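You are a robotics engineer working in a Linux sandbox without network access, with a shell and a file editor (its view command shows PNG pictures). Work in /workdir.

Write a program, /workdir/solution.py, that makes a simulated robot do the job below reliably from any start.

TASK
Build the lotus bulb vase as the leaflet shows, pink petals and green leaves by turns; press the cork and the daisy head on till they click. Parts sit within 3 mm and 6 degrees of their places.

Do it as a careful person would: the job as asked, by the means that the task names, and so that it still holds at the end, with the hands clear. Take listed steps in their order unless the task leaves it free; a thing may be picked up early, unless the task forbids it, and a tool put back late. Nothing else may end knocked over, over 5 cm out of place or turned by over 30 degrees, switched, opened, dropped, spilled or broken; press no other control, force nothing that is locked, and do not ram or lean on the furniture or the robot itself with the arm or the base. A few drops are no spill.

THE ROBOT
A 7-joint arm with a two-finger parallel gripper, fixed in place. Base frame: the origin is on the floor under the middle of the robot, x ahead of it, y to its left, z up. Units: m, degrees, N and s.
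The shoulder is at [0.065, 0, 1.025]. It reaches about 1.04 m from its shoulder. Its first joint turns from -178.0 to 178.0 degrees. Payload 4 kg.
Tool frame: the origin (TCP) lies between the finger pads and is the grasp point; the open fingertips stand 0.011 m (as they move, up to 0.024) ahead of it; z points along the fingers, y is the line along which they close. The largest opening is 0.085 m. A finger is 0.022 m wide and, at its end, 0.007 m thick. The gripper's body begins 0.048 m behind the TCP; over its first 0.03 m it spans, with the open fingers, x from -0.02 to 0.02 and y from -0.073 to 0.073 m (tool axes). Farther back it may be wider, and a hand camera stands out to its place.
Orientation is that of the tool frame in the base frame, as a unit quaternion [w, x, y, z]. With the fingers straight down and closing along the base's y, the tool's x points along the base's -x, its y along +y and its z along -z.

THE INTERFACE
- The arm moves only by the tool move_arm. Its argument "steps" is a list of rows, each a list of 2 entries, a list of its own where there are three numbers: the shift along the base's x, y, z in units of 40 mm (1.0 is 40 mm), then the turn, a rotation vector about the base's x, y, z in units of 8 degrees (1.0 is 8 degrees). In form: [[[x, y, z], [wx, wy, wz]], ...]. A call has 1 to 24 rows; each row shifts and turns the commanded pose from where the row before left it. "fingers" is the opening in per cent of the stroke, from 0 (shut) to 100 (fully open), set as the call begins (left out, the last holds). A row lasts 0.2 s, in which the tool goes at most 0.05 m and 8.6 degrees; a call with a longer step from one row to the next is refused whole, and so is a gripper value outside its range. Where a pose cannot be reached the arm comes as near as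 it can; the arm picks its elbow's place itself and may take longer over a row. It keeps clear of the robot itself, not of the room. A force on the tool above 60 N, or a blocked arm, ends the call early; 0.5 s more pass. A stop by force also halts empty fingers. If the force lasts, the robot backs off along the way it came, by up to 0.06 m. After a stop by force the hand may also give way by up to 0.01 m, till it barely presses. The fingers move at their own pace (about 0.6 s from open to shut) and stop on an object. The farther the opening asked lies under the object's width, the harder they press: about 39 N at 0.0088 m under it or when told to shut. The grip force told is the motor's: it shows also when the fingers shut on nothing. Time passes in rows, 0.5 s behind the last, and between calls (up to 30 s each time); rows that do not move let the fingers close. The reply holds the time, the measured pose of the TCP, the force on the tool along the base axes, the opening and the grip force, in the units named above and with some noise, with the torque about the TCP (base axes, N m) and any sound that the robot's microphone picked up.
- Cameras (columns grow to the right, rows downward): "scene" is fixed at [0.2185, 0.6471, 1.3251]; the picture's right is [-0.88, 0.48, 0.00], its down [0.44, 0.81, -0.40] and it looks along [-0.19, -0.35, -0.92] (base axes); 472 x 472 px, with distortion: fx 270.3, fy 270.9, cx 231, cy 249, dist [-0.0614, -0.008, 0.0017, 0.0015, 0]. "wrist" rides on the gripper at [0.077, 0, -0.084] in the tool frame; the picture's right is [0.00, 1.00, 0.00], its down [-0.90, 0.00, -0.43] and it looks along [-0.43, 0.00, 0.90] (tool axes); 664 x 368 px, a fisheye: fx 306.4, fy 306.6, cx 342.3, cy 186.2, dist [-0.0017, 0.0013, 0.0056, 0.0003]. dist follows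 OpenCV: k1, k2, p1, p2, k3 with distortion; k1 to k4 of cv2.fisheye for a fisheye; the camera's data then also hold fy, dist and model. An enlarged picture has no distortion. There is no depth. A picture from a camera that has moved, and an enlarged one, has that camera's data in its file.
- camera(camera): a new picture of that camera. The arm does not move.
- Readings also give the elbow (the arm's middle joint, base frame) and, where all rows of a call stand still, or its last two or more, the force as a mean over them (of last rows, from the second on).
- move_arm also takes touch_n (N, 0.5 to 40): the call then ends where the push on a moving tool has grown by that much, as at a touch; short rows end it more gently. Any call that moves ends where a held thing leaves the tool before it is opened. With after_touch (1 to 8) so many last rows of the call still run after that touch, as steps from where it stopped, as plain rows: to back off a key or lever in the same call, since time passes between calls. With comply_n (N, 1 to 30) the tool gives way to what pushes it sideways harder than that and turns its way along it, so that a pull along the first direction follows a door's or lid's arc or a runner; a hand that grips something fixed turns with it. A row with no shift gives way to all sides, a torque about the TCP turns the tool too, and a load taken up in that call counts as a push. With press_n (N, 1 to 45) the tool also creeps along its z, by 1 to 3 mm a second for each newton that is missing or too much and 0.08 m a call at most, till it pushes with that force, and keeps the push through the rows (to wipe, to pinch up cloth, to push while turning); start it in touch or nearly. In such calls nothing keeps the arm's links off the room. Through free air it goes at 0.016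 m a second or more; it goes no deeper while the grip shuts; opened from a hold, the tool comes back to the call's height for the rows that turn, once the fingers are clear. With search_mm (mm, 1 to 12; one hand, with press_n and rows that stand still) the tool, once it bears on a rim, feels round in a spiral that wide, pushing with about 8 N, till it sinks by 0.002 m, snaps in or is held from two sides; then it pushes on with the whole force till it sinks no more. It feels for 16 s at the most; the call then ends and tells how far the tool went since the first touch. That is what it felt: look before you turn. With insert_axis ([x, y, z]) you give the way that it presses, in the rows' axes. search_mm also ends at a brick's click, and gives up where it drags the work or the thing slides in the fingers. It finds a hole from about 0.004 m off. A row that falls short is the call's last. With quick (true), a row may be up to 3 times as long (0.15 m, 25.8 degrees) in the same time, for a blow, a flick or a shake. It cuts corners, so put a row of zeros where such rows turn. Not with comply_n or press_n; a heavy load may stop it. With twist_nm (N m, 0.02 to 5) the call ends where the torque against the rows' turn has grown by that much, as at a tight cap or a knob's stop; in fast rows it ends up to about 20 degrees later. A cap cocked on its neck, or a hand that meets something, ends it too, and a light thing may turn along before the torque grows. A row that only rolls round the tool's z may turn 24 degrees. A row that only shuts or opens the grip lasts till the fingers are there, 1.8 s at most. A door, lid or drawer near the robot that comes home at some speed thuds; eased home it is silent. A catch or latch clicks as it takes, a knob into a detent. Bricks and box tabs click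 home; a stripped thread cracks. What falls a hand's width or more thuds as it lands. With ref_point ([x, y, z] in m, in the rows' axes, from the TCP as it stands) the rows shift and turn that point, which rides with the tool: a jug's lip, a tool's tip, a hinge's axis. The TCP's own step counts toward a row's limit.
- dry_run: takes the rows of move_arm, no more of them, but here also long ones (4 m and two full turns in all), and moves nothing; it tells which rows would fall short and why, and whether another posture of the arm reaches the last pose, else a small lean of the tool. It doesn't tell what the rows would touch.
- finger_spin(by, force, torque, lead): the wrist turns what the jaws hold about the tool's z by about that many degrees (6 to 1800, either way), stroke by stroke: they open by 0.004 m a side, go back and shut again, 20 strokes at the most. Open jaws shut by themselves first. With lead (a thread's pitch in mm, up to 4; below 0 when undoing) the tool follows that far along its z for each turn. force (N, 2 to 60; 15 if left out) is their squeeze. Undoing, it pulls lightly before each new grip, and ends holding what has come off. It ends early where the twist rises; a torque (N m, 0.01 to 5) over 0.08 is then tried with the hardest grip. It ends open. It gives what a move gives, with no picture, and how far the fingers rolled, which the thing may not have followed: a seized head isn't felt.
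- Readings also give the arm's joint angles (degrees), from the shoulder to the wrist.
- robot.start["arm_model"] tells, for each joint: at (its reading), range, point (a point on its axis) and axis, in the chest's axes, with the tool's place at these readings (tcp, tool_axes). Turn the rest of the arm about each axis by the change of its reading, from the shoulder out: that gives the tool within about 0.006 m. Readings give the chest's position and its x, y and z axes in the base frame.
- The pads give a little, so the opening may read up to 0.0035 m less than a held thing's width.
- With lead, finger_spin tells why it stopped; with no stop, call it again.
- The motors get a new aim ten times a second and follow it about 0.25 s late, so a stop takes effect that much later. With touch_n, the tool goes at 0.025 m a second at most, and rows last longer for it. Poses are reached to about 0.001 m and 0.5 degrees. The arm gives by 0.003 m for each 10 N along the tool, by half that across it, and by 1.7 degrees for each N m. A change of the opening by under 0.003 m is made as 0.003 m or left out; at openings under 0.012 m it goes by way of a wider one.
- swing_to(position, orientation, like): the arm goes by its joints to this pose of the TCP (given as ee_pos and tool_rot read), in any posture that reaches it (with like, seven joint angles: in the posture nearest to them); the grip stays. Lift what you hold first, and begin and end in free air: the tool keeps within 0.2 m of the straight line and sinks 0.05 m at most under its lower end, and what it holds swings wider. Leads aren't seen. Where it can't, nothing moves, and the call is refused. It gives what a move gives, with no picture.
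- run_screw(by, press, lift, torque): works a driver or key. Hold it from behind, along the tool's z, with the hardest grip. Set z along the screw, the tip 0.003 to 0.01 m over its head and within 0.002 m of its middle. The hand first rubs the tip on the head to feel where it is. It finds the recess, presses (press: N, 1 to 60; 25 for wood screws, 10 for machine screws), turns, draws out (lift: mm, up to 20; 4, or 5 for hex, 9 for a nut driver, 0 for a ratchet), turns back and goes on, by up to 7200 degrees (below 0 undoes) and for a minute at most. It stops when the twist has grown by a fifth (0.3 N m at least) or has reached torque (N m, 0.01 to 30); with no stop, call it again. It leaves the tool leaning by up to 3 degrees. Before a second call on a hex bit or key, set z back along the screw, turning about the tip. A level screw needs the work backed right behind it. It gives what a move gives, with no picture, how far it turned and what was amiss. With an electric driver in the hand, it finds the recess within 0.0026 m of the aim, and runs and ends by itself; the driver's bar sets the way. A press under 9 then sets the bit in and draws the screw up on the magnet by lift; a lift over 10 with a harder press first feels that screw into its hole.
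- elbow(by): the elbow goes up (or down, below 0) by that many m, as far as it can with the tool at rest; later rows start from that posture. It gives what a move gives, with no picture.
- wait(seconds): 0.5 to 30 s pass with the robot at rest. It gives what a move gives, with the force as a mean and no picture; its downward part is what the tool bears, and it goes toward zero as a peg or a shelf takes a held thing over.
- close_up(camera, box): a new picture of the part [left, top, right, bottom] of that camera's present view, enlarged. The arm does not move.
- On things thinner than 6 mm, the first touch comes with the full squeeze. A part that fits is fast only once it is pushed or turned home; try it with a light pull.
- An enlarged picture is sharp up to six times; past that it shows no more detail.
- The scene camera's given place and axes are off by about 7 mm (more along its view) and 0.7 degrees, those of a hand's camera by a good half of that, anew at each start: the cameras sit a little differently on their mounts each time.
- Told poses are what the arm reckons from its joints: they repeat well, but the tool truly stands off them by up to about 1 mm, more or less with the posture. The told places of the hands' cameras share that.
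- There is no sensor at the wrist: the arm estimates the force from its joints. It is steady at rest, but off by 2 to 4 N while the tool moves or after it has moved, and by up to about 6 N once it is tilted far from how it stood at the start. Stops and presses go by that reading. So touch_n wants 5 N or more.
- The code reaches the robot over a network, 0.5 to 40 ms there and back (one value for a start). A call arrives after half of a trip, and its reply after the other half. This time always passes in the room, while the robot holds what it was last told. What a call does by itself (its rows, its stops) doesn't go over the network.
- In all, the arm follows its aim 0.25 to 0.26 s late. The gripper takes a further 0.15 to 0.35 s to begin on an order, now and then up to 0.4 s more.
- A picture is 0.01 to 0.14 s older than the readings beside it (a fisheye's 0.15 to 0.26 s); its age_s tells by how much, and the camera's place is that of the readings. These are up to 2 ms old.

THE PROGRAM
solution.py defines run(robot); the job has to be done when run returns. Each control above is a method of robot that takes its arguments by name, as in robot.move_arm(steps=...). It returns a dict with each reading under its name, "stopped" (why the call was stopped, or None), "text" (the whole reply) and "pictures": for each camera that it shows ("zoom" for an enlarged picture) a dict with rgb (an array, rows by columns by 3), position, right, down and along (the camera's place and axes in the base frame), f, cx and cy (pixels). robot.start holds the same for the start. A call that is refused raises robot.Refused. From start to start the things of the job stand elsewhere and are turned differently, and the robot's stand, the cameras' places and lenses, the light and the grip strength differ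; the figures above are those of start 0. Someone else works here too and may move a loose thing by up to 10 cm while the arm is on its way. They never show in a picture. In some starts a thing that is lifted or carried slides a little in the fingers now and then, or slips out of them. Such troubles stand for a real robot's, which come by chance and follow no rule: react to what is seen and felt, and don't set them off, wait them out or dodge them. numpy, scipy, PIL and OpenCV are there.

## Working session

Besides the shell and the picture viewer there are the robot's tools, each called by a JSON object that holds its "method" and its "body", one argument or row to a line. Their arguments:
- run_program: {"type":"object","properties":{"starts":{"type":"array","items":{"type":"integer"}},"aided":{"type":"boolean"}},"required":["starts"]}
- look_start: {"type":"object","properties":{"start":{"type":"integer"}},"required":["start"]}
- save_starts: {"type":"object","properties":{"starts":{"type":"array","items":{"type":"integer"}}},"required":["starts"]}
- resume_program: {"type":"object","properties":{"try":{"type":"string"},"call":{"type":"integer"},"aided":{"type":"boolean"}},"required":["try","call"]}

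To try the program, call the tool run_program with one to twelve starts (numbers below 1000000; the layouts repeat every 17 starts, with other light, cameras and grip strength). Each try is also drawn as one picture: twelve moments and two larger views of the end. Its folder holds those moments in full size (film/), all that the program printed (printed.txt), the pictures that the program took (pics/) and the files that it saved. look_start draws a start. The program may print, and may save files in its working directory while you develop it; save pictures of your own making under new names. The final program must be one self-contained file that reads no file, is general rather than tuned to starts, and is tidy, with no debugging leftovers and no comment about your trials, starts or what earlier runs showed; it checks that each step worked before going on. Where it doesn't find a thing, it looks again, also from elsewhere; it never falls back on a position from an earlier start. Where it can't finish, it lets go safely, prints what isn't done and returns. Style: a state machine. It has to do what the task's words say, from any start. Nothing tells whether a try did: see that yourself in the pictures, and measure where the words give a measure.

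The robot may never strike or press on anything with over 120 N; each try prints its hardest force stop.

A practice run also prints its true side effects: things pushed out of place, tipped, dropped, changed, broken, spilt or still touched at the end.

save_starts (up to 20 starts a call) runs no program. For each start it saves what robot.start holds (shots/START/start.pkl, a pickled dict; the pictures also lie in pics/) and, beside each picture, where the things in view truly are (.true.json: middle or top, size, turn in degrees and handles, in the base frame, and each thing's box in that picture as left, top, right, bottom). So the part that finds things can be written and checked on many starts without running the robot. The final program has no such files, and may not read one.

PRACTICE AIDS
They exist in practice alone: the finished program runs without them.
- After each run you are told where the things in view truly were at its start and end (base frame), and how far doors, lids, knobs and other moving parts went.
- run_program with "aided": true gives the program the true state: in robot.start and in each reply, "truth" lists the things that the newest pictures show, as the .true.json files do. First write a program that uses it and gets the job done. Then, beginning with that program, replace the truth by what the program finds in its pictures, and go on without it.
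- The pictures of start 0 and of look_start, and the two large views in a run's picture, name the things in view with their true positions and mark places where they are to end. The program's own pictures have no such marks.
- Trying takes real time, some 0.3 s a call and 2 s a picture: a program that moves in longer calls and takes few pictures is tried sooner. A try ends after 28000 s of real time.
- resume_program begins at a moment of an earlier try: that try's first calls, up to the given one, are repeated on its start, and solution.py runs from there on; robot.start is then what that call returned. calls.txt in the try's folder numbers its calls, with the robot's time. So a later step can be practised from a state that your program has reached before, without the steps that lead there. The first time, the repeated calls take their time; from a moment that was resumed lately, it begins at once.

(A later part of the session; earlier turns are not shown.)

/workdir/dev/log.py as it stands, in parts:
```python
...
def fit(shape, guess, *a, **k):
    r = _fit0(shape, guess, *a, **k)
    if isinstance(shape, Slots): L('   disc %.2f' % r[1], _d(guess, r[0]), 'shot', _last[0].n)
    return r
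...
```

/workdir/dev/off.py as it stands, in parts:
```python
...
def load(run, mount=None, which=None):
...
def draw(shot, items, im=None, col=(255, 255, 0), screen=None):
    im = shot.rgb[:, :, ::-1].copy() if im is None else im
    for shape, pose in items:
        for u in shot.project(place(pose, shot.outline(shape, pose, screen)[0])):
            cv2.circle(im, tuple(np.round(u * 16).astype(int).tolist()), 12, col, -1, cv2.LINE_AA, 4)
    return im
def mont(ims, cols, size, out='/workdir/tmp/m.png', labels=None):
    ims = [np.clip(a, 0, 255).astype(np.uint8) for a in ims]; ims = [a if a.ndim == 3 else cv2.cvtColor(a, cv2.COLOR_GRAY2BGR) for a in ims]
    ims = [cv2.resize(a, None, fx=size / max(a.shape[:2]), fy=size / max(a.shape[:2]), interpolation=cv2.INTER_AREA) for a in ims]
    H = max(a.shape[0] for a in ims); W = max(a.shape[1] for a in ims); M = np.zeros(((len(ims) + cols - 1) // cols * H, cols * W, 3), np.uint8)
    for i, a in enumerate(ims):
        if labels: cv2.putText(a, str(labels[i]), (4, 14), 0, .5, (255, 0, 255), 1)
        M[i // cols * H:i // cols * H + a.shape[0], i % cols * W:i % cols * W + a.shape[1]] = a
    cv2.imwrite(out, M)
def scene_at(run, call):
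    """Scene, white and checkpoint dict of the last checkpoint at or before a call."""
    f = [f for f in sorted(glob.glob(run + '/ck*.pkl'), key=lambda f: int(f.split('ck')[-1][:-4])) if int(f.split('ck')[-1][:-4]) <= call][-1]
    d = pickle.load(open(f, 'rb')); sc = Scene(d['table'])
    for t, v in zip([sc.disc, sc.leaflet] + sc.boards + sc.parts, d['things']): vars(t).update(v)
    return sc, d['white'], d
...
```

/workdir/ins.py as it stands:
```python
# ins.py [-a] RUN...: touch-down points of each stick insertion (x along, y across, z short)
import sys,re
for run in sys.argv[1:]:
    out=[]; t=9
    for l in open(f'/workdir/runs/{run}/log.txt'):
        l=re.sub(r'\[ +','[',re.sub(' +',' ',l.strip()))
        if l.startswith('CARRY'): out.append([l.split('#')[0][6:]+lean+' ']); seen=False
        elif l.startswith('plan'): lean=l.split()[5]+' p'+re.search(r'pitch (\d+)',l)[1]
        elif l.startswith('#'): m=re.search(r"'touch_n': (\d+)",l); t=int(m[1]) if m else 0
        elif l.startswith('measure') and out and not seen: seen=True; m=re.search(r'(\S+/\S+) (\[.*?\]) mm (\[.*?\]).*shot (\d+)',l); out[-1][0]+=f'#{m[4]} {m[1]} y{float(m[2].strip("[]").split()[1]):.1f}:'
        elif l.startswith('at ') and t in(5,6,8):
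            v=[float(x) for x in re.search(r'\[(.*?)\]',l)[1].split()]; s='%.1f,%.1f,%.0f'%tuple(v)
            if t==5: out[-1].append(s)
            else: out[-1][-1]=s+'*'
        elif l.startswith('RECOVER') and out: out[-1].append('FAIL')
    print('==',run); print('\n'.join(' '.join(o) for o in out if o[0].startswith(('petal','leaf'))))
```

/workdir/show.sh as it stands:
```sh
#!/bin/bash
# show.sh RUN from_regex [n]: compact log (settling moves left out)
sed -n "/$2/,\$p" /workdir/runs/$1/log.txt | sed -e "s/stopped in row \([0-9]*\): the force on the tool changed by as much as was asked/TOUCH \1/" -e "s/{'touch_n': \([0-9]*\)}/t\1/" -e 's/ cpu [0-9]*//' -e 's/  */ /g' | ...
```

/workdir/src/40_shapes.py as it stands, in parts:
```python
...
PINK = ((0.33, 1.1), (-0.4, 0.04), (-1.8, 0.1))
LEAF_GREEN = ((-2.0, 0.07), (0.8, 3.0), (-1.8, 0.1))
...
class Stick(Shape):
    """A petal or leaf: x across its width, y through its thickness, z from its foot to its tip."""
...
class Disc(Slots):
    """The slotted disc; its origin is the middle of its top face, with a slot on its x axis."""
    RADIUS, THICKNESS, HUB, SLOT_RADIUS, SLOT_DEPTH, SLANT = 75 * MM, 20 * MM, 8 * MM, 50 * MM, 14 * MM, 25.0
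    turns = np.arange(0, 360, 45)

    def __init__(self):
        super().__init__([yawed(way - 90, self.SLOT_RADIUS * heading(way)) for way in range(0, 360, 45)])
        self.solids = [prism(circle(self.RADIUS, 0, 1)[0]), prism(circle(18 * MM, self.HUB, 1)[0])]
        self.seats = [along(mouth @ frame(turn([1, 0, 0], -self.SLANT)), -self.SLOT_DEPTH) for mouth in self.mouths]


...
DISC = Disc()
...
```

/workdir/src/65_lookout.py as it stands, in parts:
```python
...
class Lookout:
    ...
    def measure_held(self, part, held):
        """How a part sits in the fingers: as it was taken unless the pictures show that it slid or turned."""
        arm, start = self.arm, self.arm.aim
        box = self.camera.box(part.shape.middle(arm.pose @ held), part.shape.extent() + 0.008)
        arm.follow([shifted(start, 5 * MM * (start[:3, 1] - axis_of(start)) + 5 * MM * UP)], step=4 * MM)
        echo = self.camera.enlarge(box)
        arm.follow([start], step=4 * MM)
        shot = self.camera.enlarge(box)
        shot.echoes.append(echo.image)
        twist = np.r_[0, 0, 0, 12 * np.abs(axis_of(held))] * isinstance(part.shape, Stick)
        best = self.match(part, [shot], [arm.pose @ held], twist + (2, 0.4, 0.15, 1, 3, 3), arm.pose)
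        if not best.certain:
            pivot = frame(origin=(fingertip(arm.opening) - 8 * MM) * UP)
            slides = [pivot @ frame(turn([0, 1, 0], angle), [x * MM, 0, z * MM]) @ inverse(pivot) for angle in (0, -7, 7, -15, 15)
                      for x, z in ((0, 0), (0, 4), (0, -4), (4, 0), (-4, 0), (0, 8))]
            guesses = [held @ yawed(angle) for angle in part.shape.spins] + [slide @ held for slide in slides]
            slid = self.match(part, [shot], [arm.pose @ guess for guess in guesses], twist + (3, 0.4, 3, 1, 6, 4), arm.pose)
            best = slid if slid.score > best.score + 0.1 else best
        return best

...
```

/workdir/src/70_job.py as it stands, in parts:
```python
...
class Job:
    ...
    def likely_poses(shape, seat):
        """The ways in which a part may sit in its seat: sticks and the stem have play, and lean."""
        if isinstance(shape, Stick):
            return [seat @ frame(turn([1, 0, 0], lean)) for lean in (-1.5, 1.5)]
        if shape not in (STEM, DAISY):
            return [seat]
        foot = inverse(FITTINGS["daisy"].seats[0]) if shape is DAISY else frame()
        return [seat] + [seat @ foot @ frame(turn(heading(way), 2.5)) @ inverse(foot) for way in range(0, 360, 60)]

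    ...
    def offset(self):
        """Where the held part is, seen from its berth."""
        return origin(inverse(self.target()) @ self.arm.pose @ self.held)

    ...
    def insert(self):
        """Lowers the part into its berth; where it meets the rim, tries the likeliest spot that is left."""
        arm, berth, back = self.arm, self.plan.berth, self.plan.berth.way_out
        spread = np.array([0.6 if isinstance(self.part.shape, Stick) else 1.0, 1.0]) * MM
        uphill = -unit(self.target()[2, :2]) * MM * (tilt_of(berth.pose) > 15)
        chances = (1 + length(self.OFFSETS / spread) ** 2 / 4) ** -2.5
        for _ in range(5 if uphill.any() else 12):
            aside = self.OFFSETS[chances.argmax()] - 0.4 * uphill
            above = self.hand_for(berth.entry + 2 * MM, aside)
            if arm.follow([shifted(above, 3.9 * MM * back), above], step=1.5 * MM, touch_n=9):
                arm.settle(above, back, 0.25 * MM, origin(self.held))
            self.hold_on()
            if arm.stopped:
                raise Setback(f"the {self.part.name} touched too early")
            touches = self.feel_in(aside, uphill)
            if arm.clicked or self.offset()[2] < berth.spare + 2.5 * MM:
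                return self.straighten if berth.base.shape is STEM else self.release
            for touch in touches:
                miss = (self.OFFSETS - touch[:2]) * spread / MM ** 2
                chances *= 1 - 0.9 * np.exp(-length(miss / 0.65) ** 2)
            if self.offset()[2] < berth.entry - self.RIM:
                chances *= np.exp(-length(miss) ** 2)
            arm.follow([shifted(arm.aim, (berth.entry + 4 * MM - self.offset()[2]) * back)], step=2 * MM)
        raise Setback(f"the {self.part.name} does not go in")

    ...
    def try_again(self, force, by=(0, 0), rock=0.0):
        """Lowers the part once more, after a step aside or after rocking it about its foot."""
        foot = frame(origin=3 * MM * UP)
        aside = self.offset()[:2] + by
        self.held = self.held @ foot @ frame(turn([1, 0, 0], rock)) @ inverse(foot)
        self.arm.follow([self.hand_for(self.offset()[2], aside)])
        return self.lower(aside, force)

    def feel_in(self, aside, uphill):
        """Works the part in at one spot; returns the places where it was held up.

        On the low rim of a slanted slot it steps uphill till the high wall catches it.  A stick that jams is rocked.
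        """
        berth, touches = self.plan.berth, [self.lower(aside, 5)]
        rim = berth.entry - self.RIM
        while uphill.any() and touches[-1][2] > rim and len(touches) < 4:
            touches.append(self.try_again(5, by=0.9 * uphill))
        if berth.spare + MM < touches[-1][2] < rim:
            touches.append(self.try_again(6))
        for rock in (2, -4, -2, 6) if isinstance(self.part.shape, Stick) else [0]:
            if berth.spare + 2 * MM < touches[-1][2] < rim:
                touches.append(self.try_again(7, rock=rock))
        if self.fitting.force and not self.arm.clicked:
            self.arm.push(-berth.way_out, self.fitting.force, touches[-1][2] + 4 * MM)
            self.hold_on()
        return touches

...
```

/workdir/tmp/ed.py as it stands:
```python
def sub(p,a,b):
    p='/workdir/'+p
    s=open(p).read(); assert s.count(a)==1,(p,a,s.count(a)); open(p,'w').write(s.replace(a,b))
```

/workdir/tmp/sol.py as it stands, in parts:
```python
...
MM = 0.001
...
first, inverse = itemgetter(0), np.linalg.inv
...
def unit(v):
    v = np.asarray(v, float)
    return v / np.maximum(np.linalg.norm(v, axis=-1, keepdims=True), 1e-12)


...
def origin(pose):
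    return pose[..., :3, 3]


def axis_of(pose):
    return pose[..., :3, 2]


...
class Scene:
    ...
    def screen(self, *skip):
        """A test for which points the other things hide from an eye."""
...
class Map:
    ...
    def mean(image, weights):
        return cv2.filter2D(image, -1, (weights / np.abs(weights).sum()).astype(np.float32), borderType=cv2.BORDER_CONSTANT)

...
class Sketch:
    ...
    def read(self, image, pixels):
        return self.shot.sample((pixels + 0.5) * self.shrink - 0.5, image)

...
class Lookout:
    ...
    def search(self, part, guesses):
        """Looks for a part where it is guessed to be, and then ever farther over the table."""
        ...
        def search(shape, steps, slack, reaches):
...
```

{"method": "resume_program", "body": {
  "try": "042_start61",
  "call": 233
}}

```text
start 61: the program ran to its end; ended at 504 s after 69 calls; force stops 0; side effects: none; picture: runs/044_start61/film.png
truly, at the start (base frame, m): slotted lotus disc middle [0.413, 0.372, 0.774], turned -132.0 degrees; pink craft stick petal middle [0.131, 0.561, 0.812], turned 53.0 degrees; green craft stick leaf middle [0.209, 0.502, 0.801], turned 53.0 degrees; pink craft stick petal middle [0.219, 0.594, 0.812], turned 53.0 degrees; green craft stick leaf middle [0.169, 0.532, 0.801], turned 53.0 degrees; pink craft stick petal middle [0.25, 0.47, 0.812], turned 53.0 degrees; green craft stick leaf middle [0.178, 0.626, 0.801], turned 53.0 degrees; pink craft stick petal middle [0.299, 0.534, 0.812], turned 53.0 degrees; green craft stick leaf middle [0.257, 0.565, 0.801], turned 53.0 degrees; large pearl ring middle [0.46, 0.198, 0.779], turned -45.0 degrees; dabbed bulb middle [0.537, 0.269, 0.825], turned -45.0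 degrees; small pearl ring middle [0.509, 0.149, 0.778], turned -45.0 degrees; flower stem middle [0.597, 0.23, 0.807], turned -45.0 degrees; cork middle [0.648, 0.284, 0.772], turned 153.0 degrees; daisy head middle [0.53, 0.026, 0.779], turned 57.0 degrees; trimmings board middle [0.537, 0.184, 0.77], turned -45.0 degrees
truly, at the end (base frame, m): slotted lotus disc middle [0.413, 0.372, 0.774], turned -132.0 degrees; pink craft stick petal middle [0.131, 0.561, 0.812], turned 53.0 degrees; green craft stick leaf middle [0.209, 0.502, 0.801], turned 53.0 degrees; pink craft stick petal middle [0.46, 0.33, 0.807], turned 48.0 degrees; green craft stick leaf middle [0.169, 0.532, 0.801], turned 53.0 degrees; pink craft stick petal middle [0.366, 0.414, 0.807], turned 48.0 degrees; green craft stick leaf middle [0.178, 0.626, 0.801], turned 53.0 degrees; pink craft stick petal middle [0.455, 0.419, 0.807], turned 138.0 degrees; green craft stick leaf middle [0.257, 0.565, 0.801], turned 53.0 degrees; large pearl ring middle [0.413, 0.371, 0.784], turned 25.0 degrees; dabbed bulb middle [0.413, 0.372, 0.833], turned -19.0 degrees; small pearl ring middle [0.413, 0.372, 0.857], turned 34.0 degrees; flower stem middle [0.597, 0.23, 0.807], turned -45.0 degrees; cork middle [0.413, 0.372, 0.889], turned -139.0 degrees; daisy head middle [0.53, 0.026, 0.779], turned 57.0 degrees; lotus leaflet middle [0.573, 0.61, 0.893], turned -46.0 degrees
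Not done: petal, leaf, leaf, leaf, leaf, stem, daisy.
calls 302 shots 63 cpu 4
```

```bash
cd /workdir && python3 ins.py 043_start56 044_start61; ./show.sh 043_start56 'CARRY' 75 | cut -c1-130
```

```text
== 043_start56
petal 12->10 p15 #57 0.96/0.86 y-1.0: 0.4,0.4,10* -0.7,2.1,3* 0.4,2.7,14 0.0,2.7,14 0.2,1.6,13 0.3,0.2,3* 0.8,2.1,16 0.9,2.0,16 0.2,0.6,13 0.1,-0.3,3* -1.3,1.4,16 -1.6,0.7,15 -0.9,-1.1,3* FAIL
petal -1->1 p24 #60 0.96/0.81 y0.5: -0.3,0.3,6*
petal 23->5 p20 #66 0.96/0.83 y0.6: 0.3,-0.3,-1*
== 044_start61
petal 9->20 p5 #54 0.82/0.87 y0.8: 0.1,-0.2,12 -0.1,0.6,3*
petal 6->15 p10 #60 0.80/0.79 y-1.4: 0.2,0.0,1

CARRY petal #247
 measure petal 0.96/0.86 [-0.27 -1.01 -0. ] mm [-1.5 0.3 0.1] deg shot 57
 disc 1.00 [-0.28 0.34 0.1 ] mm [0. 0. 0.] deg shot 58
INSERT petal #253
 #261 19 t5 z830.6 F [-0.1, 0.5, 1.1] w17.9 29.5 | TOUCH 9 |  at [ 0.3 -0.1 9.9] aim [0. 0.4]
 #263 13 t6 z830.5 F [0.3, 0.1, 1.1] w17.9 29.0 | TOUCH 5 |  at [0.4 0.4 9.9] aim [ 0.3 -0.1]
 rock 2
 #265 13 t7 z826.9 F [0.3, -0.5, -0.5] w17.9 29.1 | TOUCH 10 |  at [0.2 0.2 5. ] aim [0.4 0.4]
 rock -4
 #267 8 t7 z826.5 F [1.7, 2.5, -0.1] w17.9 28.9 | TOUCH 5 |  at [0.1 2.9 5.2] aim [0.2 0.2]
 rock -2
 #269 8 t7 z826.4 F [0.5, 0.2, 1.0] w17.9 29.6 | TOUCH 5 |  at [-0. 3.3 5.3] aim [0.1 2.9]
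 rock 6
 #271 8 t7 z826.5 F [-1.2, -0.8, -0.3] w17.9 28.9 | TOUCH 7 |  at [0. 3.4 3.2] aim [-0. 3.3]
 #278 19 t5 z827.4 F [0.6, -1.2, 1.0] w17.9 29.5 | TOUCH 14 |  at [-0.4 2.1 4.7] aim [0. 2.5]
 #280 8 t6 z825.6 F [-1.0, -0.8, 1.3] w17.9 29.2 | TOUCH 7 |  at [-0.7 2.1 2.8] aim [-0.4 2.1]
 rock 2
 #282 6 t7 z826.1 F [-1.1, -1.2, 0.9] w17.9 29.2 | TOUCH 5 |  at [-0.5 1.9 2.8] aim [-0.7 2.1]
 rock -4
 #284 6 t7 z825.5 F [-2.0, -0.5, 1.8] w17.9 28.7 | TOUCH 5 |  at [-0.6 2.8 3. ] aim [-0.5 1.9]
 rock -2
 #286 6 t7 z825.0 F [-0.7, 0.4, 0.8] w17.9 29.4 | TOUCH 5 |  at [-0.4 2.6 3.4] aim [-0.6 2.8]
 rock 6
 #288 6 t7 z826.2 F [-0.7, -0.5, 0.9] w17.9 29.0 | TOUCH 5 |  at [-1. 2.4 2.8] aim [-0.4 2.6]
 #295 19 t5 z837.0 F [0.8, 0.0, -0.1] w17.9 29.1 | TOUCH 5 |  at [ 0.4 2.7 14.3] aim [0.9 2.8]
 #297 17 t5 z836.6 F [-0.5, 1.3, 0.5] w17.9 29.2 | TOUCH 4 |  at [ 0. 2.7 14.1] aim [0.4 1.8]
 #299 17 t5 z835.3 F [-0.8, 1.8, -0.3] w17.9 29.4 | TOUCH 5 |  at [ 0.2 1.6 13.2] aim [0. 1.8]
 #301 16 t5 z825.6 F [-0.3, 0.6, 0.6] w17.9 29.4 | TOUCH 14 |  at [0.3 0.2 3. ] aim [0.2 0.7]
 #303 6 t6 z825.6 F [-0.9, 0.2, 0.4] w17.9 29.3 | TOUCH 5 |  at [0.3 0.2 3. ] aim [0.3 0.2]
 rock 2
 #305 6 t7 z826.3 F [-1.1, -1.0, 1.0] w17.9 28.7 | TOUCH 5 |  at [0.3 0.6 3.1] aim [0.3 0.2]
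 rock -4
 #307 6 t7 z825.4 F [0.7, -0.1, 1.5] w17.9 29.0 | TOUCH 5 |  at [0.2 0.9 3. ] aim [0.3 0.6]
 rock -2
 #309 6 t7 z824.7 F [1.0, 1.0, 3.5] w17.9 29.2 | TOUCH 6 |  at [0.5 1.5 2.9] aim [0.2 0.9]
 rock 6
 #311 6 t7 z826.4 F [0.6, -1.0, -0.2] w17.9 29.1 | TOUCH 5 |  at [0. 0.7 3. ] aim [0.5 1.5]
 #315 19 t5 z838.4 F [0.5, 0.0, 0.8] w17.9 29.1 | TOUCH 3 |  at [ 0.8 2.1 15.7] aim [0.9 2.5]
 #317 19 t5 z838.4 F [0.5, 0.8, 0.6] w17.9 28.8 | TOUCH 4 |  at [ 0.9 2. 15.7] aim [0.8 1.2]
 #319 19 t5 z835.7 F [-0.3, 0.6, 1.2] w17.9 28.9 | TOUCH 6 |  at [ 0.2 0.6 13.4] aim [0.9 1.1]
 #321 16 t5 z825.7 F [-0.6, -0.4, 0.8] w17.9 29.2 | TOUCH 14 |  at [ 0.1 -0.3 2.8] aim [ 0.2 -0.3]
 #323 6 t6 z825.7 F [-0.1, -0.6, 1.0] w17.9 28.5 | TOUCH 4 |  at [ 0.1 -0.3 2.8] aim [ 0.1 -0.3]
 rock 2
 #325 6 t7 z826.3 F [0.1, -1.1, 0.8] w17.9 28.3 | TOUCH 5 |  at [ 0.4 -0.5 3.1] aim [ 0.1 -0.3]
 rock -4
 #327 6 t7 z825.3 F [-0.3, -0.6, -1.0] w17.9 29.2 | TOUCH 5 |  at [ 0.3 -0.2 2.9] aim [ 0.4 -0.5]
 rock -2
 #329 6 t7 z824.8 F [0.2, -1.6, 0.5] w17.9 28.9 | TOUCH 4 |  at [0.5 0.3 2.8] aim [ 0.3 -0.2]
 rock 6
 #331 6 t7 z826.6 F [-1.2, -0.6, 0.4] w17.9 28.7 | TOUCH 5 |  at [ 0.5 -0.3 3.2] aim [0.5 0.3]
 #337 19 t5 z838.4 F [-0.3, -0.3, 1.8] w17.9 29.3 | TOUCH 4 |  at [-1.3 1.4 15.5] aim [-0.9 1.6]
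 #339 18 t5 z837.7 F [0.7, -0.3, 1.9] w17.9 29.0 | TOUCH 4 |  at [-1.6 0.7 15.1] aim [-1.3 0.5]
 #341 18 t5 z828.0 F [2.9, -1.3, -0.4] w17.9 29.3 | TOUCH 11 |  at [-0. -1. 5.2] aim [-1.6 -0.2]
 #343 8 t6 z825.9 F [1.4, -2.1, 0.0] w17.9 29.5 | TOUCH 8 |  at [-0.9 -1.1 2.9] aim [-0. -1.]
 rock 2
 #345 6 t7 z826.4 F [-0.2, -1.2, 0.3] w17.9 28.8 | TOUCH 5 |  at [-0.9 -1.3 3.1] aim [-0.9 -1.1]
 rock -4
 #347 6 t7 z825.7 F [-1.6, -2.2, 0.4] w17.9 29.2 | TOUCH 5 |  at [-1.2 -0.7 2.9] aim [-0.9 -1.3]
 rock -2
 #349 6 t7 z824.7 F [-0.5, -1.2, 0.5] w17.9 28.7 | TOUCH 5 |  at [-0.9 -0.7 2.5] aim [-1.2 -0.7]
 rock 6
 #351 6 t7 z826.1 F [-0.2, -1.3, 0.6] w17.9 29.3 | TOUCH 5 |  at [-1.2 -1.5 2.8] aim [-0.9 -0.7]
RECOVER petal #352 the petal does not go in
 short 17.42
BACK_OUT petal #352
 plan w18 cost 0.00 lean -1->1 roll 3->3 final ('disc', 2) [-0.1 13.6 56.5] pitch 24 open 18
CARRY petal #353
 measure petal 0.96/0.81 [ 0.38 0.47 -2.01] mm [-7.7 -0.5 -0.6] deg shot 60
 disc 1.00 [-0.2 0.5 0.11] mm [-0. 0. -0.5] deg shot 61
INSERT petal #359
 #368 19 t5 z829.2 F [0.6, -1.4, 1.5] w17.9 29.3 | TOUCH 12 |  at [-0.2 0.4 6. ] aim [0. 0.4]
 #370 9 t6 z828.9 F [0.0, -1.0, 1.4] w17.9 29.4 | TOUCH 5 |  at [-0.3 0.3 5.6] aim [-0.2 0.4]
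 rock 2
 #372 9 t7 z825.1 F [-0.6, -1.8, 1.2] w17.9 28.8 | TOUCH 9 |  at [-0.3 0.5 0.7] aim [-0.3 0.3]
```

```bash
cd /workdir && cat > tmp/a.py <<'EOF'
import sys; sys.path.insert(0,'dev')
from off import *
import re
for run in sorted(glob.glob('runs/037_start5[17]')+glob.glob('runs/040_*')+glob.glob('runs/042_*')):
    log=open(run+'/log.txt').read(); out=[]
    sc=scene_at(run,9999)[0]
    for f in sorted(glob.glob(run+'/held*.pkl')):
        n=int(f[-7:-4]); name,held,got=pickle.load(open(f,'rb'))
        if name not in('petal','leaf'): continue
        m=re.search(r'GRASP[^\n]*\n(?:     #[^\n]*\n)*CARRY[^\n]*\n(?:     #[^\n]*\n)*   measure \w+ (\S+) [^\n]*shot %d\n(.*?)\n(RELEASE|RECOVER)'%n,log,re.S)
        if not m: continue
        zs=[float(z) for t,z in re.findall(r"'touch_n': ([5-8])[^\n]*\n +at \[ *\S+ +\S+ +([-\d.]+) *\]",m[2])]
        inside=[z for z in zs if z<11.5]
        if not inside: continue
        s=load(run,which=[n])[n]; P=s.hand@got; outward=unit((origin(P)-origin(sc.disc.pose))*[1,1,0])
        side=np.sign(s.hand[:3,0]@outward)
        pit=lambda h: np.degrees(np.arctan2(h[0,2],-h[2,2]))
        if abs(pit(held))>33: continue
        out.append('%s%+d d%+.1f x%+.1f z%.0f'%(name[0],side,pit(got)-pit(held),(got[0,3]-held[0,3])*1000,inside[0]))
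    print(run[5:],' | '.join(out))
EOF
python3 tmp/a.py
```

```text
037_start51 p+1 d+1.0 x-0.8 z0 | p-1 d+1.1 x-1.3 z1 | p+1 d+0.9 x-1.0 z0 | p-1 d+1.2 x-1.3 z0 | l+1 d+1.2 x-0.7 z3 | l-1 d+1.0 x-0.5 z1 | l+1 d+1.8 x-1.3 z0 | l+1 d+1.0 x-0.6 z1
037_start57 p-1 d+0.6 x-0.6 z1 | p+1 d+0.4 x-0.7 z2 | p+1 d+1.0 x-1.0 z11 | p-1 d+0.5 x-0.3 z11 | l+1 d+1.0 x-0.4 z4 | l+1 d+0.8 x-0.6 z1 | l+1 d+1.5 x-1.0 z1 | l+1 d+1.3 x-0.3 z1
040_start52 p+1 d+1.1 x-1.3 z0 | p-1 d+1.2 x-1.0 z0 | p+1 d-0.2 x+0.2 z0 | l+1 d+1.5 x-0.8 z5 | l+1 d+1.6 x-0.6 z1 | l-1 d+0.7 x-0.5 z0 | l-1 d+1.9 x-1.0 z1
040_start55 p-1 d+1.0 x-0.9 z1 | p+1 d-0.3 x-0.0 z10 | p-1 d+0.2 x+0.0 z0 | p+1 d+1.2 x-1.2 z11 | l+1 d+1.8 x-1.0 z2 | l-1 d+1.4 x-1.2 z2 | l-1 d+1.0 x-1.0 z0 | l+1 d+1.2 x-1.2 z2
040_start58 p+1 d+0.8 x-0.4 z2 | p-1 d+0.3 x-0.4 z0 | p-1 d+0.3 x-0.3 z4 | p+1 d-0.3 x+0.4 z4 | l+1 d+1.2 x-0.8 z3 | l-1 d+2.0 x-1.0 z1 | l-1 d-0.5 x+0.8 z1 | l-1 d-2.6 x+2.6 z7
040_start59 p+1 d+0.7 x-0.7 z0 | p-1 d+0.7 x-0.7 z-0 | p-1 d-0.7 x+1.2 z1 | p+1 d-0.0 x+0.0 z0 | l+1 d+0.1 x-0.7 z1 | l+1 d+1.0 x-0.6 z0 | l+1 d+1.6 x-1.1 z2 | l+1 d+0.4 x-0.8 z1
040_start70 
040_start71 p+1 d+1.2 x-1.2 z1 | p-1 d-0.3 x-0.1 z4 | p+1 d+1.1 x-0.4 z4 | p-1 d+1.3 x-1.3 z6 | l+1 d+1.4 x-0.6 z4 | l-1 d+0.7 x-0.9 z1 | l+1 d+1.1 x-0.6 z1 | l+1 d-0.5 x+0.2 z1
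042_start56 p+1 d+1.0 x-1.1 z-0 | p-1 d+1.1 x-0.9 z4 | p-1 d+1.4 x-1.0 z6 | p-1 d-1.9 x+2.4 z11 | p-1 d+0.7 x-0.6 z5 | l+1 d+0.2 x-0.3 z0 | l-1 d+0.6 x-1.4 z-0 | l-1 d+1.2 x-1.1 z4 | l+1 d+1.1 x-0.8 z0
042_start60 p+1 d+0.3 x-0.7 z0 | p+1 d+0.4 x-0.2 z0 | p+1 d+0.8 x-1.5 z1 | p-1 d+1.6 x-1.5 z11 | l+1 d+0.3 x-1.0 z0 | l+1 d+0.6 x-0.8 z0 | l+1 d+0.4 x-0.7 z3 | l+1 d+0.3 x-0.3 z0
042_start61 p+1 d+0.9 x-0.3 z1 | p-1 d+0.6 x-0.1 z6 | p-1 d-0.5 x+1.7 z8 | p+1 d-0.2 x+0.5 z11 | l+1 d+0.4 x-0.8 z-0 | l-1 d+1.0 x-0.8 z11 | l+1 d+1.2 x-0.6 z-0 | l+1 d+1.1 x-0.8 z0
042_start69 p+1 d+0.9 x-1.2 z0 | p-1 d+1.7 x-1.5 z6 | p+1 d+0.7 x-0.9 z2 | p-1 d+0.9 x-0.9 z4 | l-1 d+3.7 x+0.4 z11 | l+1 d+0.3 x-0.6 z0 | l-1 d+1.1 x-0.7 z6 | l+1 d+0.6 x-1.3 z0
042_start75 p-1 d+0.6 x-0.1 z5 | p+1 d+0.0 x+0.3 z0 | p-1 d+1.1 x-0.9 z6 | p+1 d+0.3 x-0.0 z0 | l+1 d+0.8 x-0.6 z-0 | l-1 d+0.9 x-0.9 z5 | l-1 d+1.4 x-0.3 z8 | l-1 d+1.3 x-0.7 z6
042_start87 p+1 d+0.4 x-0.9 z-0 | p-1 d+1.2 x-0.5 z5 | p-1 d+0.6 x-0.5 z4 | p+1 d-0.2 x+0.4 z-0 | l+1 d+1.0 x-0.4 z0 | l-1 d+1.1 x-1.5 z4 | l+1 d+0.5 x-1.0 z-1 | l+1 d+0.7 x-0.9 z-0
```

```bash
cd /workdir && cat > tmp/a.py <<'EOF'
import sys; sys.path.insert(0,'dev')
from off import *
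import re
rows=[]
for run in sorted(glob.glob('runs/037_start5[17]')+glob.glob('runs/040_*')+glob.glob('runs/042_*')):
    log=open(run+'/log.txt').read(); out=[]
    sc=scene_at(run,9999)[0]
    for f in sorted(glob.glob(run+'/held*.pkl')):
        n=int(f[-7:-4]); name,held,got=pickle.load(open(f,'rb'))
        if name not in('petal','leaf'): continue
        m=re.search(r'GRASP[^\n]*\n(?:     #[^\n]*\n)*CARRY[^\n]*\n(?:     #[^\n]*\n)*   measure \w+ (\S+) [^\n]*shot %d\n(.*?)\n(RELEASE|RECOVER)'%n,log,re.S)
        if not m: continue
        T=[[float(v) for v in t.split()] for t in re.findall(r"'touch_n': [5-8][^\n]*\n +at \[(.*?)\]",m[2])]
        inside=[t for t in T if t[2]<11.5]
        if not inside or T.index(inside[0])>3: continue
        S=load(run,which=[n-1,n]); s=S[n]; s.echoes=[S[n-1].image]; P=s.hand@got; outward=unit((origin(P)-origin(sc.disc.pose))*[1,1,0])
        side=np.sign(s.hand[:3,0]@outward); flip=np.sign(P[:3,1]@outward)
        pit=lambda h: np.degrees(np.arctan2(h[0,2],-h[2,2]))
        if abs(pit(held))>33: continue
        rows.append(dict(run=run,n=n,name=name,side=side,y=inside[0][1]*flip,z=inside[0][2],dx=(got[0,3]-held[0,3])*1000,dp=pit(got)-pit(held),pitch=pit(held),s=s,held=held,got=got,first=T.index(inside[0]),old=run<'runs/042'))
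pickle.dump([{k:v for k,v in r.items() if k!='s'} for r in rows],open('tmp/rows.pkl','wb'))
for old in (True,False):
  for name in('petal','leaf'):
    for side in (1,-1):
        R=[r for r in rows if r['side']==side and r['old']==old and r['name']==name]
        g=lambda k:np.array([r[k] for r in R])
        print(old,name,side,len(R),'y %.2f+-%.2f'%(g('y').mean(),g('y').std()),'y-prior %.2f+-%.2f'%((g('y')-side*g('dx')).mean(),(g('y')-side*g('dx')).std()),'z',np.round(g('z')),'pitch',np.round(g('pitch')))
EOF
python3 tmp/a.py
```

```text
True petal 1 14 y -0.49+-0.29 y-prior 0.09+-0.61 z [ 0.  0.  2. 11.  0.  0. 10. 11.  2.  4.  0.  0.  1.  4.] pitch [-0. 10.  5.  1.  5. 20.  0. 15.  0. 20. -5. 20. -5. 10.]
True petal -1 12 y 0.05+-0.46 y-prior -0.44+-0.61 z [ 1.  0.  1. 11.  0.  0.  0.  4. -0.  1.  4.  6.] pitch [ -0. -10.   0. -15.  -0. -10.   0. -10.  -0. -30.  -0. -10.]
True leaf 1 18 y -0.06+-0.54 y-prior 0.64+-0.57 z [3. 0. 1. 4. 1. 1. 1. 5. 1. 2. 2. 3. 1. 0. 2. 4. 1. 1.] pitch [-15.   5.   0. -15. -10. -10. -15. -10. -15. -10.  10. -10. -15. -15.  -5. -15. -15.  10.]
True leaf -1 7 y 0.17+-0.43 y-prior -0.71+-0.52 z [1. 0. 1. 2. 0. 1. 1.] pitch [10. 10.  5. 10.  0. 10.  5.]
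False petal 1 12 y -0.12+-0.23 y-prior 0.35+-0.59 z [-0.  0.  0.  1.  1. 11.  0.  2.  0.  0. -0. -0.] pitch [-0.  0. -0.  0. -0. 20.  5. 10.  0. 25. -0. 15.]
False petal -1 12 y 0.37+-0.55 y-prior -0.21+-0.57 z [ 4.  6.  5. 11.  6.  8.  6.  4.  5.  6.  5.  4.] pitch [  0. -15. -15. -20.  -5. -20.   0. -20. -30. -10.  -0. -15.]
False leaf 1 15 y 0.07+-0.24 y-prior 0.79+-0.39 z [ 0.  0.  0.  0.  3.  0. -0. -0.  0.  0.  0. -0.  0. -1. -0.] pitch [-5.  5. -5. -5. -5. -5. -5. -5. -0. -5. -0. -5. -5.  5.  5.]
False leaf -1 8 y 0.44+-0.22 y-prior -0.48+-0.26 z [-0.  4. 11.  6.  5.  8.  6.  4.] pitch [  5.  -0.   5.   5.   5. -20. -30.   5.]
```

```bash
cd /workdir && cat > tmp/b.py <<'EOF'
import sys; sys.path.insert(0,'dev')
from off import *
rows=pickle.load(open('tmp/rows.pkl','rb'))[::2]
pit=lambda h: np.degrees(np.arctan2(h[0,2],-h[2,2]))
res={}
for r in rows:
    n=r['n']; S=load(r['run'],which=[n-1,n]); s=S[n]; s.echoes=[S[n-1].image]; held=r['held']
    for k in (.99,1.0,1.01):
      for zs in (.15,1.):
        sh=Stick(*((88,pinkness,PINK) if r['name']=='petal' else (66,greenness,LEAF_GREEN))); sh.corners=sh.corners*[k/.99,1,1]
        p,sup=fit(sh,s.hand@held,[s],np.r_[0,0,0,12*np.abs(axis_of(held))]+(2,.4,zs,1,3,3),s.hand,None,(3,2,1,.5,.3)); g=inverse(s.hand)@p
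        res.setdefault((r['name'],k,zs),[]).append((pit(g)-pit(held),(g[0,3]-held[0,3])*1e3,(g[2,3]-held[2,3])*1e3,sup))
for k in sorted(res): v=np.array(res[k]); print(k,np.median(v,0),1.48*np.median(abs(v-np.median(v,0)),0))
EOF
python3 tmp/b.py; grep -h "confirm petal\|confirm leaf" runs/042_start87/log.txt runs/042_start60/log.txt | cut -c1-110
```

```text
('leaf', 0.99, 0.15) [ 1.1  -0.87  0.02  0.9 ] [0.49 0.29 0.11 0.04]
('leaf', 0.99, 1.0) [ 1.12 -0.83  0.04  0.9 ] [0.32 0.27 0.22 0.02]
('leaf', 1.0, 0.15) [ 1.15 -0.86  0.03  0.85] [0.4  0.28 0.09 0.04]
('leaf', 1.0, 1.0) [ 0.99 -1.04  0.3   0.87] [0.28 0.31 0.21 0.04]
('leaf', 1.01, 0.15) [ 1.1  -0.85  0.01  0.73] [0.29 0.27 0.09 0.04]
('leaf', 1.01, 1.0) [ 1.04 -0.99  0.17  0.75] [0.22 0.38 0.24 0.06]
('petal', 0.99, 0.15) [ 0.71 -0.66  0.02  0.82] [0.49 0.49 0.05 0.06]
('petal', 0.99, 1.0) [ 0.78 -0.65  0.    0.82] [0.41 0.43 0.11 0.08]
('petal', 1.0, 0.15) [ 0.6  -0.64  0.03  0.8 ] [0.52 0.5  0.04 0.06]
('petal', 1.0, 1.0) [ 0.59 -0.79  0.27  0.81] [0.51 0.39 0.24 0.07]
('petal', 1.01, 0.15) [ 0.6  -0.64  0.    0.7 ] [0.65 0.5  0.02 0.1 ]
('petal', 1.01, 1.0) [ 0.56 -0.81  0.27  0.73] [0.5  0.49 0.28 0.13]
   confirm petal True 0.93/0.93 [295.7 508.4 810.7] tilt 2.9 moved [ 1.3 -1.1 -0.1] shot 46
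   confirm petal True 0.93/0.94 [268.1 633.3 810.9] tilt 3.2 moved [ 1.4 -1.1  0. ] shot 52
   confirm petal True 0.93/0.95 [346.3 570.6 810.7] tilt 3.3 moved [ 2.4 -1.4 -0.1] shot 58
   confirm petal True 0.87/0.92 [178.4 603.  810.9] tilt 2.1 moved [-0.   0.1 -0. ] shot 64
   confirm leaf True 1.03/0.98 [254.2 541.8 799.9] tilt 0.3 moved [ 0.3 -0.4  0. ] shot 70
   confirm leaf True 1.01/0.98 [305.9 603.3 799.8] tilt 0.2 moved [ 2.  -0.9 -0.1] shot 76
   confirm leaf True 1.01/0.97 [228.1 666.2 799.8] tilt 0.3 moved [ 0.3  0.4 -0.1] shot 82
   confirm leaf True 0.99/0.93 [217.  573.3 799.8] tilt 0.2 moved [ 0.4  0.6 -0. ] shot 88
   confirm petal True 0.96/0.93 [158.2 546.9 811.3] tilt 3.1 moved [ 0.9 -1.  -0.1] shot 43
   confirm petal True 0.94/0.95 [187.2 422.5 811.3] tilt 2.9 moved [ 0.4 -0.8 -0. ] shot 49
   confirm petal True 0.95/0.96 [235.9 486.  811.2] tilt 3.2 moved [-0.2 -0.3 -0.1] shot 55
   confirm petal True 0.93/0.95 [ 68.3 515.9 811.3] tilt 2.4 moved [-1.   0.5 -0.1] shot 61
   confirm leaf True 1.05/0.86 [145.5 455.1 800.3] tilt 0.9 moved [ 0.1 -0.5 -0. ] shot 67
   confirm leaf True 1.03/0.91 [195.1 518.  800.4] tilt 0.6 moved [ 0.3 -0.2 -0. ] shot 73
   confirm leaf True 1.05/0.89 [106.7 485.7 800.3] tilt 1.0 moved [-1.   0.9 -0. ] shot 79
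   confirm leaf True 1.02/0.96 [118.  578.8 800.4] tilt 0.6 moved [ 0.7  0.5 -0. ] shot 85
```

```bash
cd /workdir/tmp && cat > e1.py <<'EOF'
from ed import sub
sub('src/40_shapes.py', "14 * MM, 25.0", "14 * MM, 23.0")
sub('src/70_job.py', "for lean in (-1.5, 1.5)]", "for lean in (-3, 3)]")
sub('src/65_lookout.py', "twist + (2, 0.4, 0.15, 1, 3, 3), arm.pose)", "twist + (2, 0.4, 0.15, 1, 1 if twist.any() else 3, 3), arm.pose)")
sub('src/70_job.py', '''        for rock in (2, -4, -2, 6) if isinstance(self.part.shape, Stick) else [0]:
            if berth.spare + 2 * MM < touches[-1][2] < rim:
                touches.append(self.try_again(7, rock=rock))
''', '''        for rocks in ((2, 1.5, 1.5), (-4, -1.5, -1.5)) if isinstance(self.part.shape, Stick) else [[0]]:
            for rock in rocks:
                if not berth.spare + 2 * MM < touches[-1][2] < rim:
                    break
                touches.append(self.try_again(7, rock=rock))
                if touches[-1][2] > touches[-2][2] - 0.7 * MM:
                    break
''')
sub('src/70_job.py', '''            if arm.clicked or self.offset()[2] < berth.spare + 2.5 * MM:
''', '''            if arm.clicked or self.offset()[2] < berth.spare + (4.5 * MM if flat else 2.5 * MM):
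''')
sub('src/70_job.py', '''        spread = np.array([0.6 if isinstance(self.part.shape, Stick) else 1.0, 1.0]) * MM
''', '''        flat = isinstance(self.part.shape, Stick)
        spread = np.array([0.6 if flat else 1.0, 1.0]) * MM
''')
EOF
python3 e1.py; cd ..; grep -n "^CHOOSE" runs/042_start75/log.txt | cut -d' ' -f2,3 | tr '\n' ' '; ./show.sh 042_start75 'CHECK leaf #58' 14; ./show.sh 042_start69 'CHECK leaf #6' 12;  ./show.sh 042_start60 'APPROACH daisy' 14; ./show.sh 042_start56 'CARRY petal #50' 14
```

```text
 #47 large ring bulb #108 bulb #164 small ring cork #255 petal #304 petal #362 petal #387 petal #414 petal #446 leaf #475 leaf #515 leaf #552 leaf #605 stem #636 daisy #685 
CHECK leaf #589
 measure leaf 0.00/0.00 [ 0. 0. -0.] mm [ 0. -0. 0.] deg shot 116
RECOVER leaf #592 the leaf does not sit as it should
STAND_BACK leaf #592
LOCATE leaf #595
 study leaf True 0.96/0.55 [649.7 346.2 796.2] axis az -11 tilt 24.2 x tilt 90.0 sunk 13.2 from [651. 345. 797.] shots [117, 118, 119]
CHOOSE leaf #605
APPROACH stem #605
 plan w13 cost 0.05 lean 10->10 roll 20->22 final ('cork', 0) [-3. 0. 59.] pitch 10 open 27
 confirm stem True 0.79/0.78 [774.9 193.9 807.4] tilt 0.1 moved [-0. -0.2 -0. ] shot 120
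GRASP stem #609
 #611 5 t7 z829.6 F [-0.7, -0.6, 0.6] w26.8 0.1 | | 
 #612 2 t7 z827.7 F [-0.6, -1.0, 0.9] w26.8 0.1 | | 

CHECK leaf #611
 disc 1.00 [ 0.51 -0.86 -0.13] mm [-0. 0. -0.1] deg shot 91
 measure leaf 0.00/0.00 [0. 0. 0.] mm [-0. -0. -0.] deg shot 92
RECOVER leaf #614 the leaf does not sit as it should
STAND_BACK leaf #614
LOCATE leaf #617
 study leaf True 0.98/0.59 [437. 407.2 795.9] axis az 3 tilt 24.9 x tilt 90.9 sunk 13.4 from [438. 407. 796.] shots [93, 94, 95]
CHOOSE leaf #626
APPROACH leaf #626
 plan w18 cost 0.01 lean 4->30 roll 44->54 final ('disc', 1) [ 0. 1.6 48.1] pitch 5 open 32
 confirm leaf True 1.04/0.95 [153.4 648.4 800.6] tilt 1.4 moved [-2.1 1.9 -0. ] shot 96

APPROACH daisy #456
 plan w17 cost 0.00 lean 0->0 roll 50->48 final ('stem', 0) [ 0. 0. 36.] pitch 0 open 31
 confirm daisy True 0.90/0.79 [544.1 89.5 779. ] tilt 0.0 moved [-0.1 -0.6 0.1] shot 101
GRASP daisy #460
 #462 5 t7 z806.6 F [-1.4, 3.4, -0.9] w32.7 0.1 | | 
 #464 3 t7 z804.0 F [-0.9, 1.2, 0.0] w32.7 0.1 | | 
RECOVER daisy #465 the fingers missed the daisy
STAND_BACK daisy #465
LOCATE daisy #468
 study daisy False 0.16/0.19 [558. 99.1 787.3] axis az -135 tilt 122.5 x tilt 146.6 sunk 3.6 from [544. 90. 779.] shots [102, 103, 104]
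 study daisy True 0.89/0.64 [491.2 23.1 778.9] axis az 139 tilt 0.1 x tilt 89.9 sunk 0.1 from [492. 23. 779.] shots [106, 107, 108]
CHOOSE daisy #492
APPROACH daisy #492

CARRY petal #501
 measure petal 0.96/0.88 [-0.03 0.47 0. ] mm [ 0.6 0. -0.5] deg shot 70
 disc 0.00 [ 0. -0. 0.] mm [-0. -0. 0.] deg shot 71
 disc 0.00 [ 0. 0. -0.] mm [-0. -0. 0.] deg shot 71
 disc 0.00 [ 0. -0. 0.] mm [-0. -0. 0.] deg shot 71
 disc 0.00 [ 0. -0. -0.] mm [-0. -0. 0.] deg shot 71
 disc 0.00 [0. 0. 0.] mm [-0. -0. 0.] deg shot 71
 disc 0.00 [0. 0. 0.] mm [-0. -0. 0.] deg shot 71
 disc 0.00 [0. 0. 0.] mm [-0. -0. 0.] deg shot 71
 disc 0.00 [-0. 0. 0.] mm [-0. -0. 0.] deg shot 71
 disc 0.00 [0. 0. 0.] mm [-0. -0. 0.] deg shot 71
 disc 0.00 [0. 0. 0.] mm [-0. -0. 0.] deg shot 71
 disc 0.00 [ 0. -0. 0.] mm [-0. -0. 0.] deg shot 71
```

```bash
cd /workdir && cat > tmp/a.py <<'EOF'
import sys; sys.path.insert(0,'dev')
from off import *
run='runs/042_start56'; sc,white,d=scene_at(run,300)
S=load(run,which=[58,64,71,86,91,94]); ims=[draw(s,[(DISC,sc.disc.pose)],screen=sc.screen(sc.disc)) for s in S.values()]
mont(ims,3,440,labels=list(S))
EOF
python3 tmp/a.py; grep -n "FIND_DISC" -A6 runs/042_start56/log.txt | grep -v "disc 0.00" | head -30 | cut -c1-150
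```

```text
588:FIND_DISC petal #507 cpu 54
589-BACK_OUT petal #511 cpu 55
590-   plan w18 cost 0.00 lean -1->6 roll 4->4 final ('disc', 0) [ 0.1 -6.1 58.1] pitch 19 open 18 cpu 55
591-CARRY petal #512 cpu 55
592-   measure petal 0.96/0.85 [-0.02  0.05  0.  ] mm [ 0.  -0.   0.3] deg shot 75
--
644:FIND_DISC petal #518 cpu 56
645-BACK_OUT petal #522 cpu 57
646-   plan w18 cost 0.00 lean -1->6 roll 3->3 final ('disc', 0) [ 0.1 -6.2 58.1] pitch 19 open 18 cpu 57
647-CARRY petal #523 cpu 57
648-   measure petal 0.91/0.76 [0.02 0.77 0.25] mm [-0.   0.1 -0.2] deg shot 80
--
700:FIND_DISC petal #529 cpu 58
701-BACK_OUT petal #533 cpu 59
702-   plan w18 cost 0.00 lean -1->19 roll 104->104 final ('petal board', None) [-0.  -6.9 57.8] pitch 19 open 18 cpu 60
703-CARRY petal #534 cpu 60
704-   measure petal 0.89/0.80 [ 0.19 -0.24  0.02] mm [-0.5 -0.3  0.2] deg shot 85
705-   disc 0.91 [-0.27 -0.23  0.01] mm [ 0. -0. -0.] deg shot 86
706-INSERT petal #540 cpu 61
```

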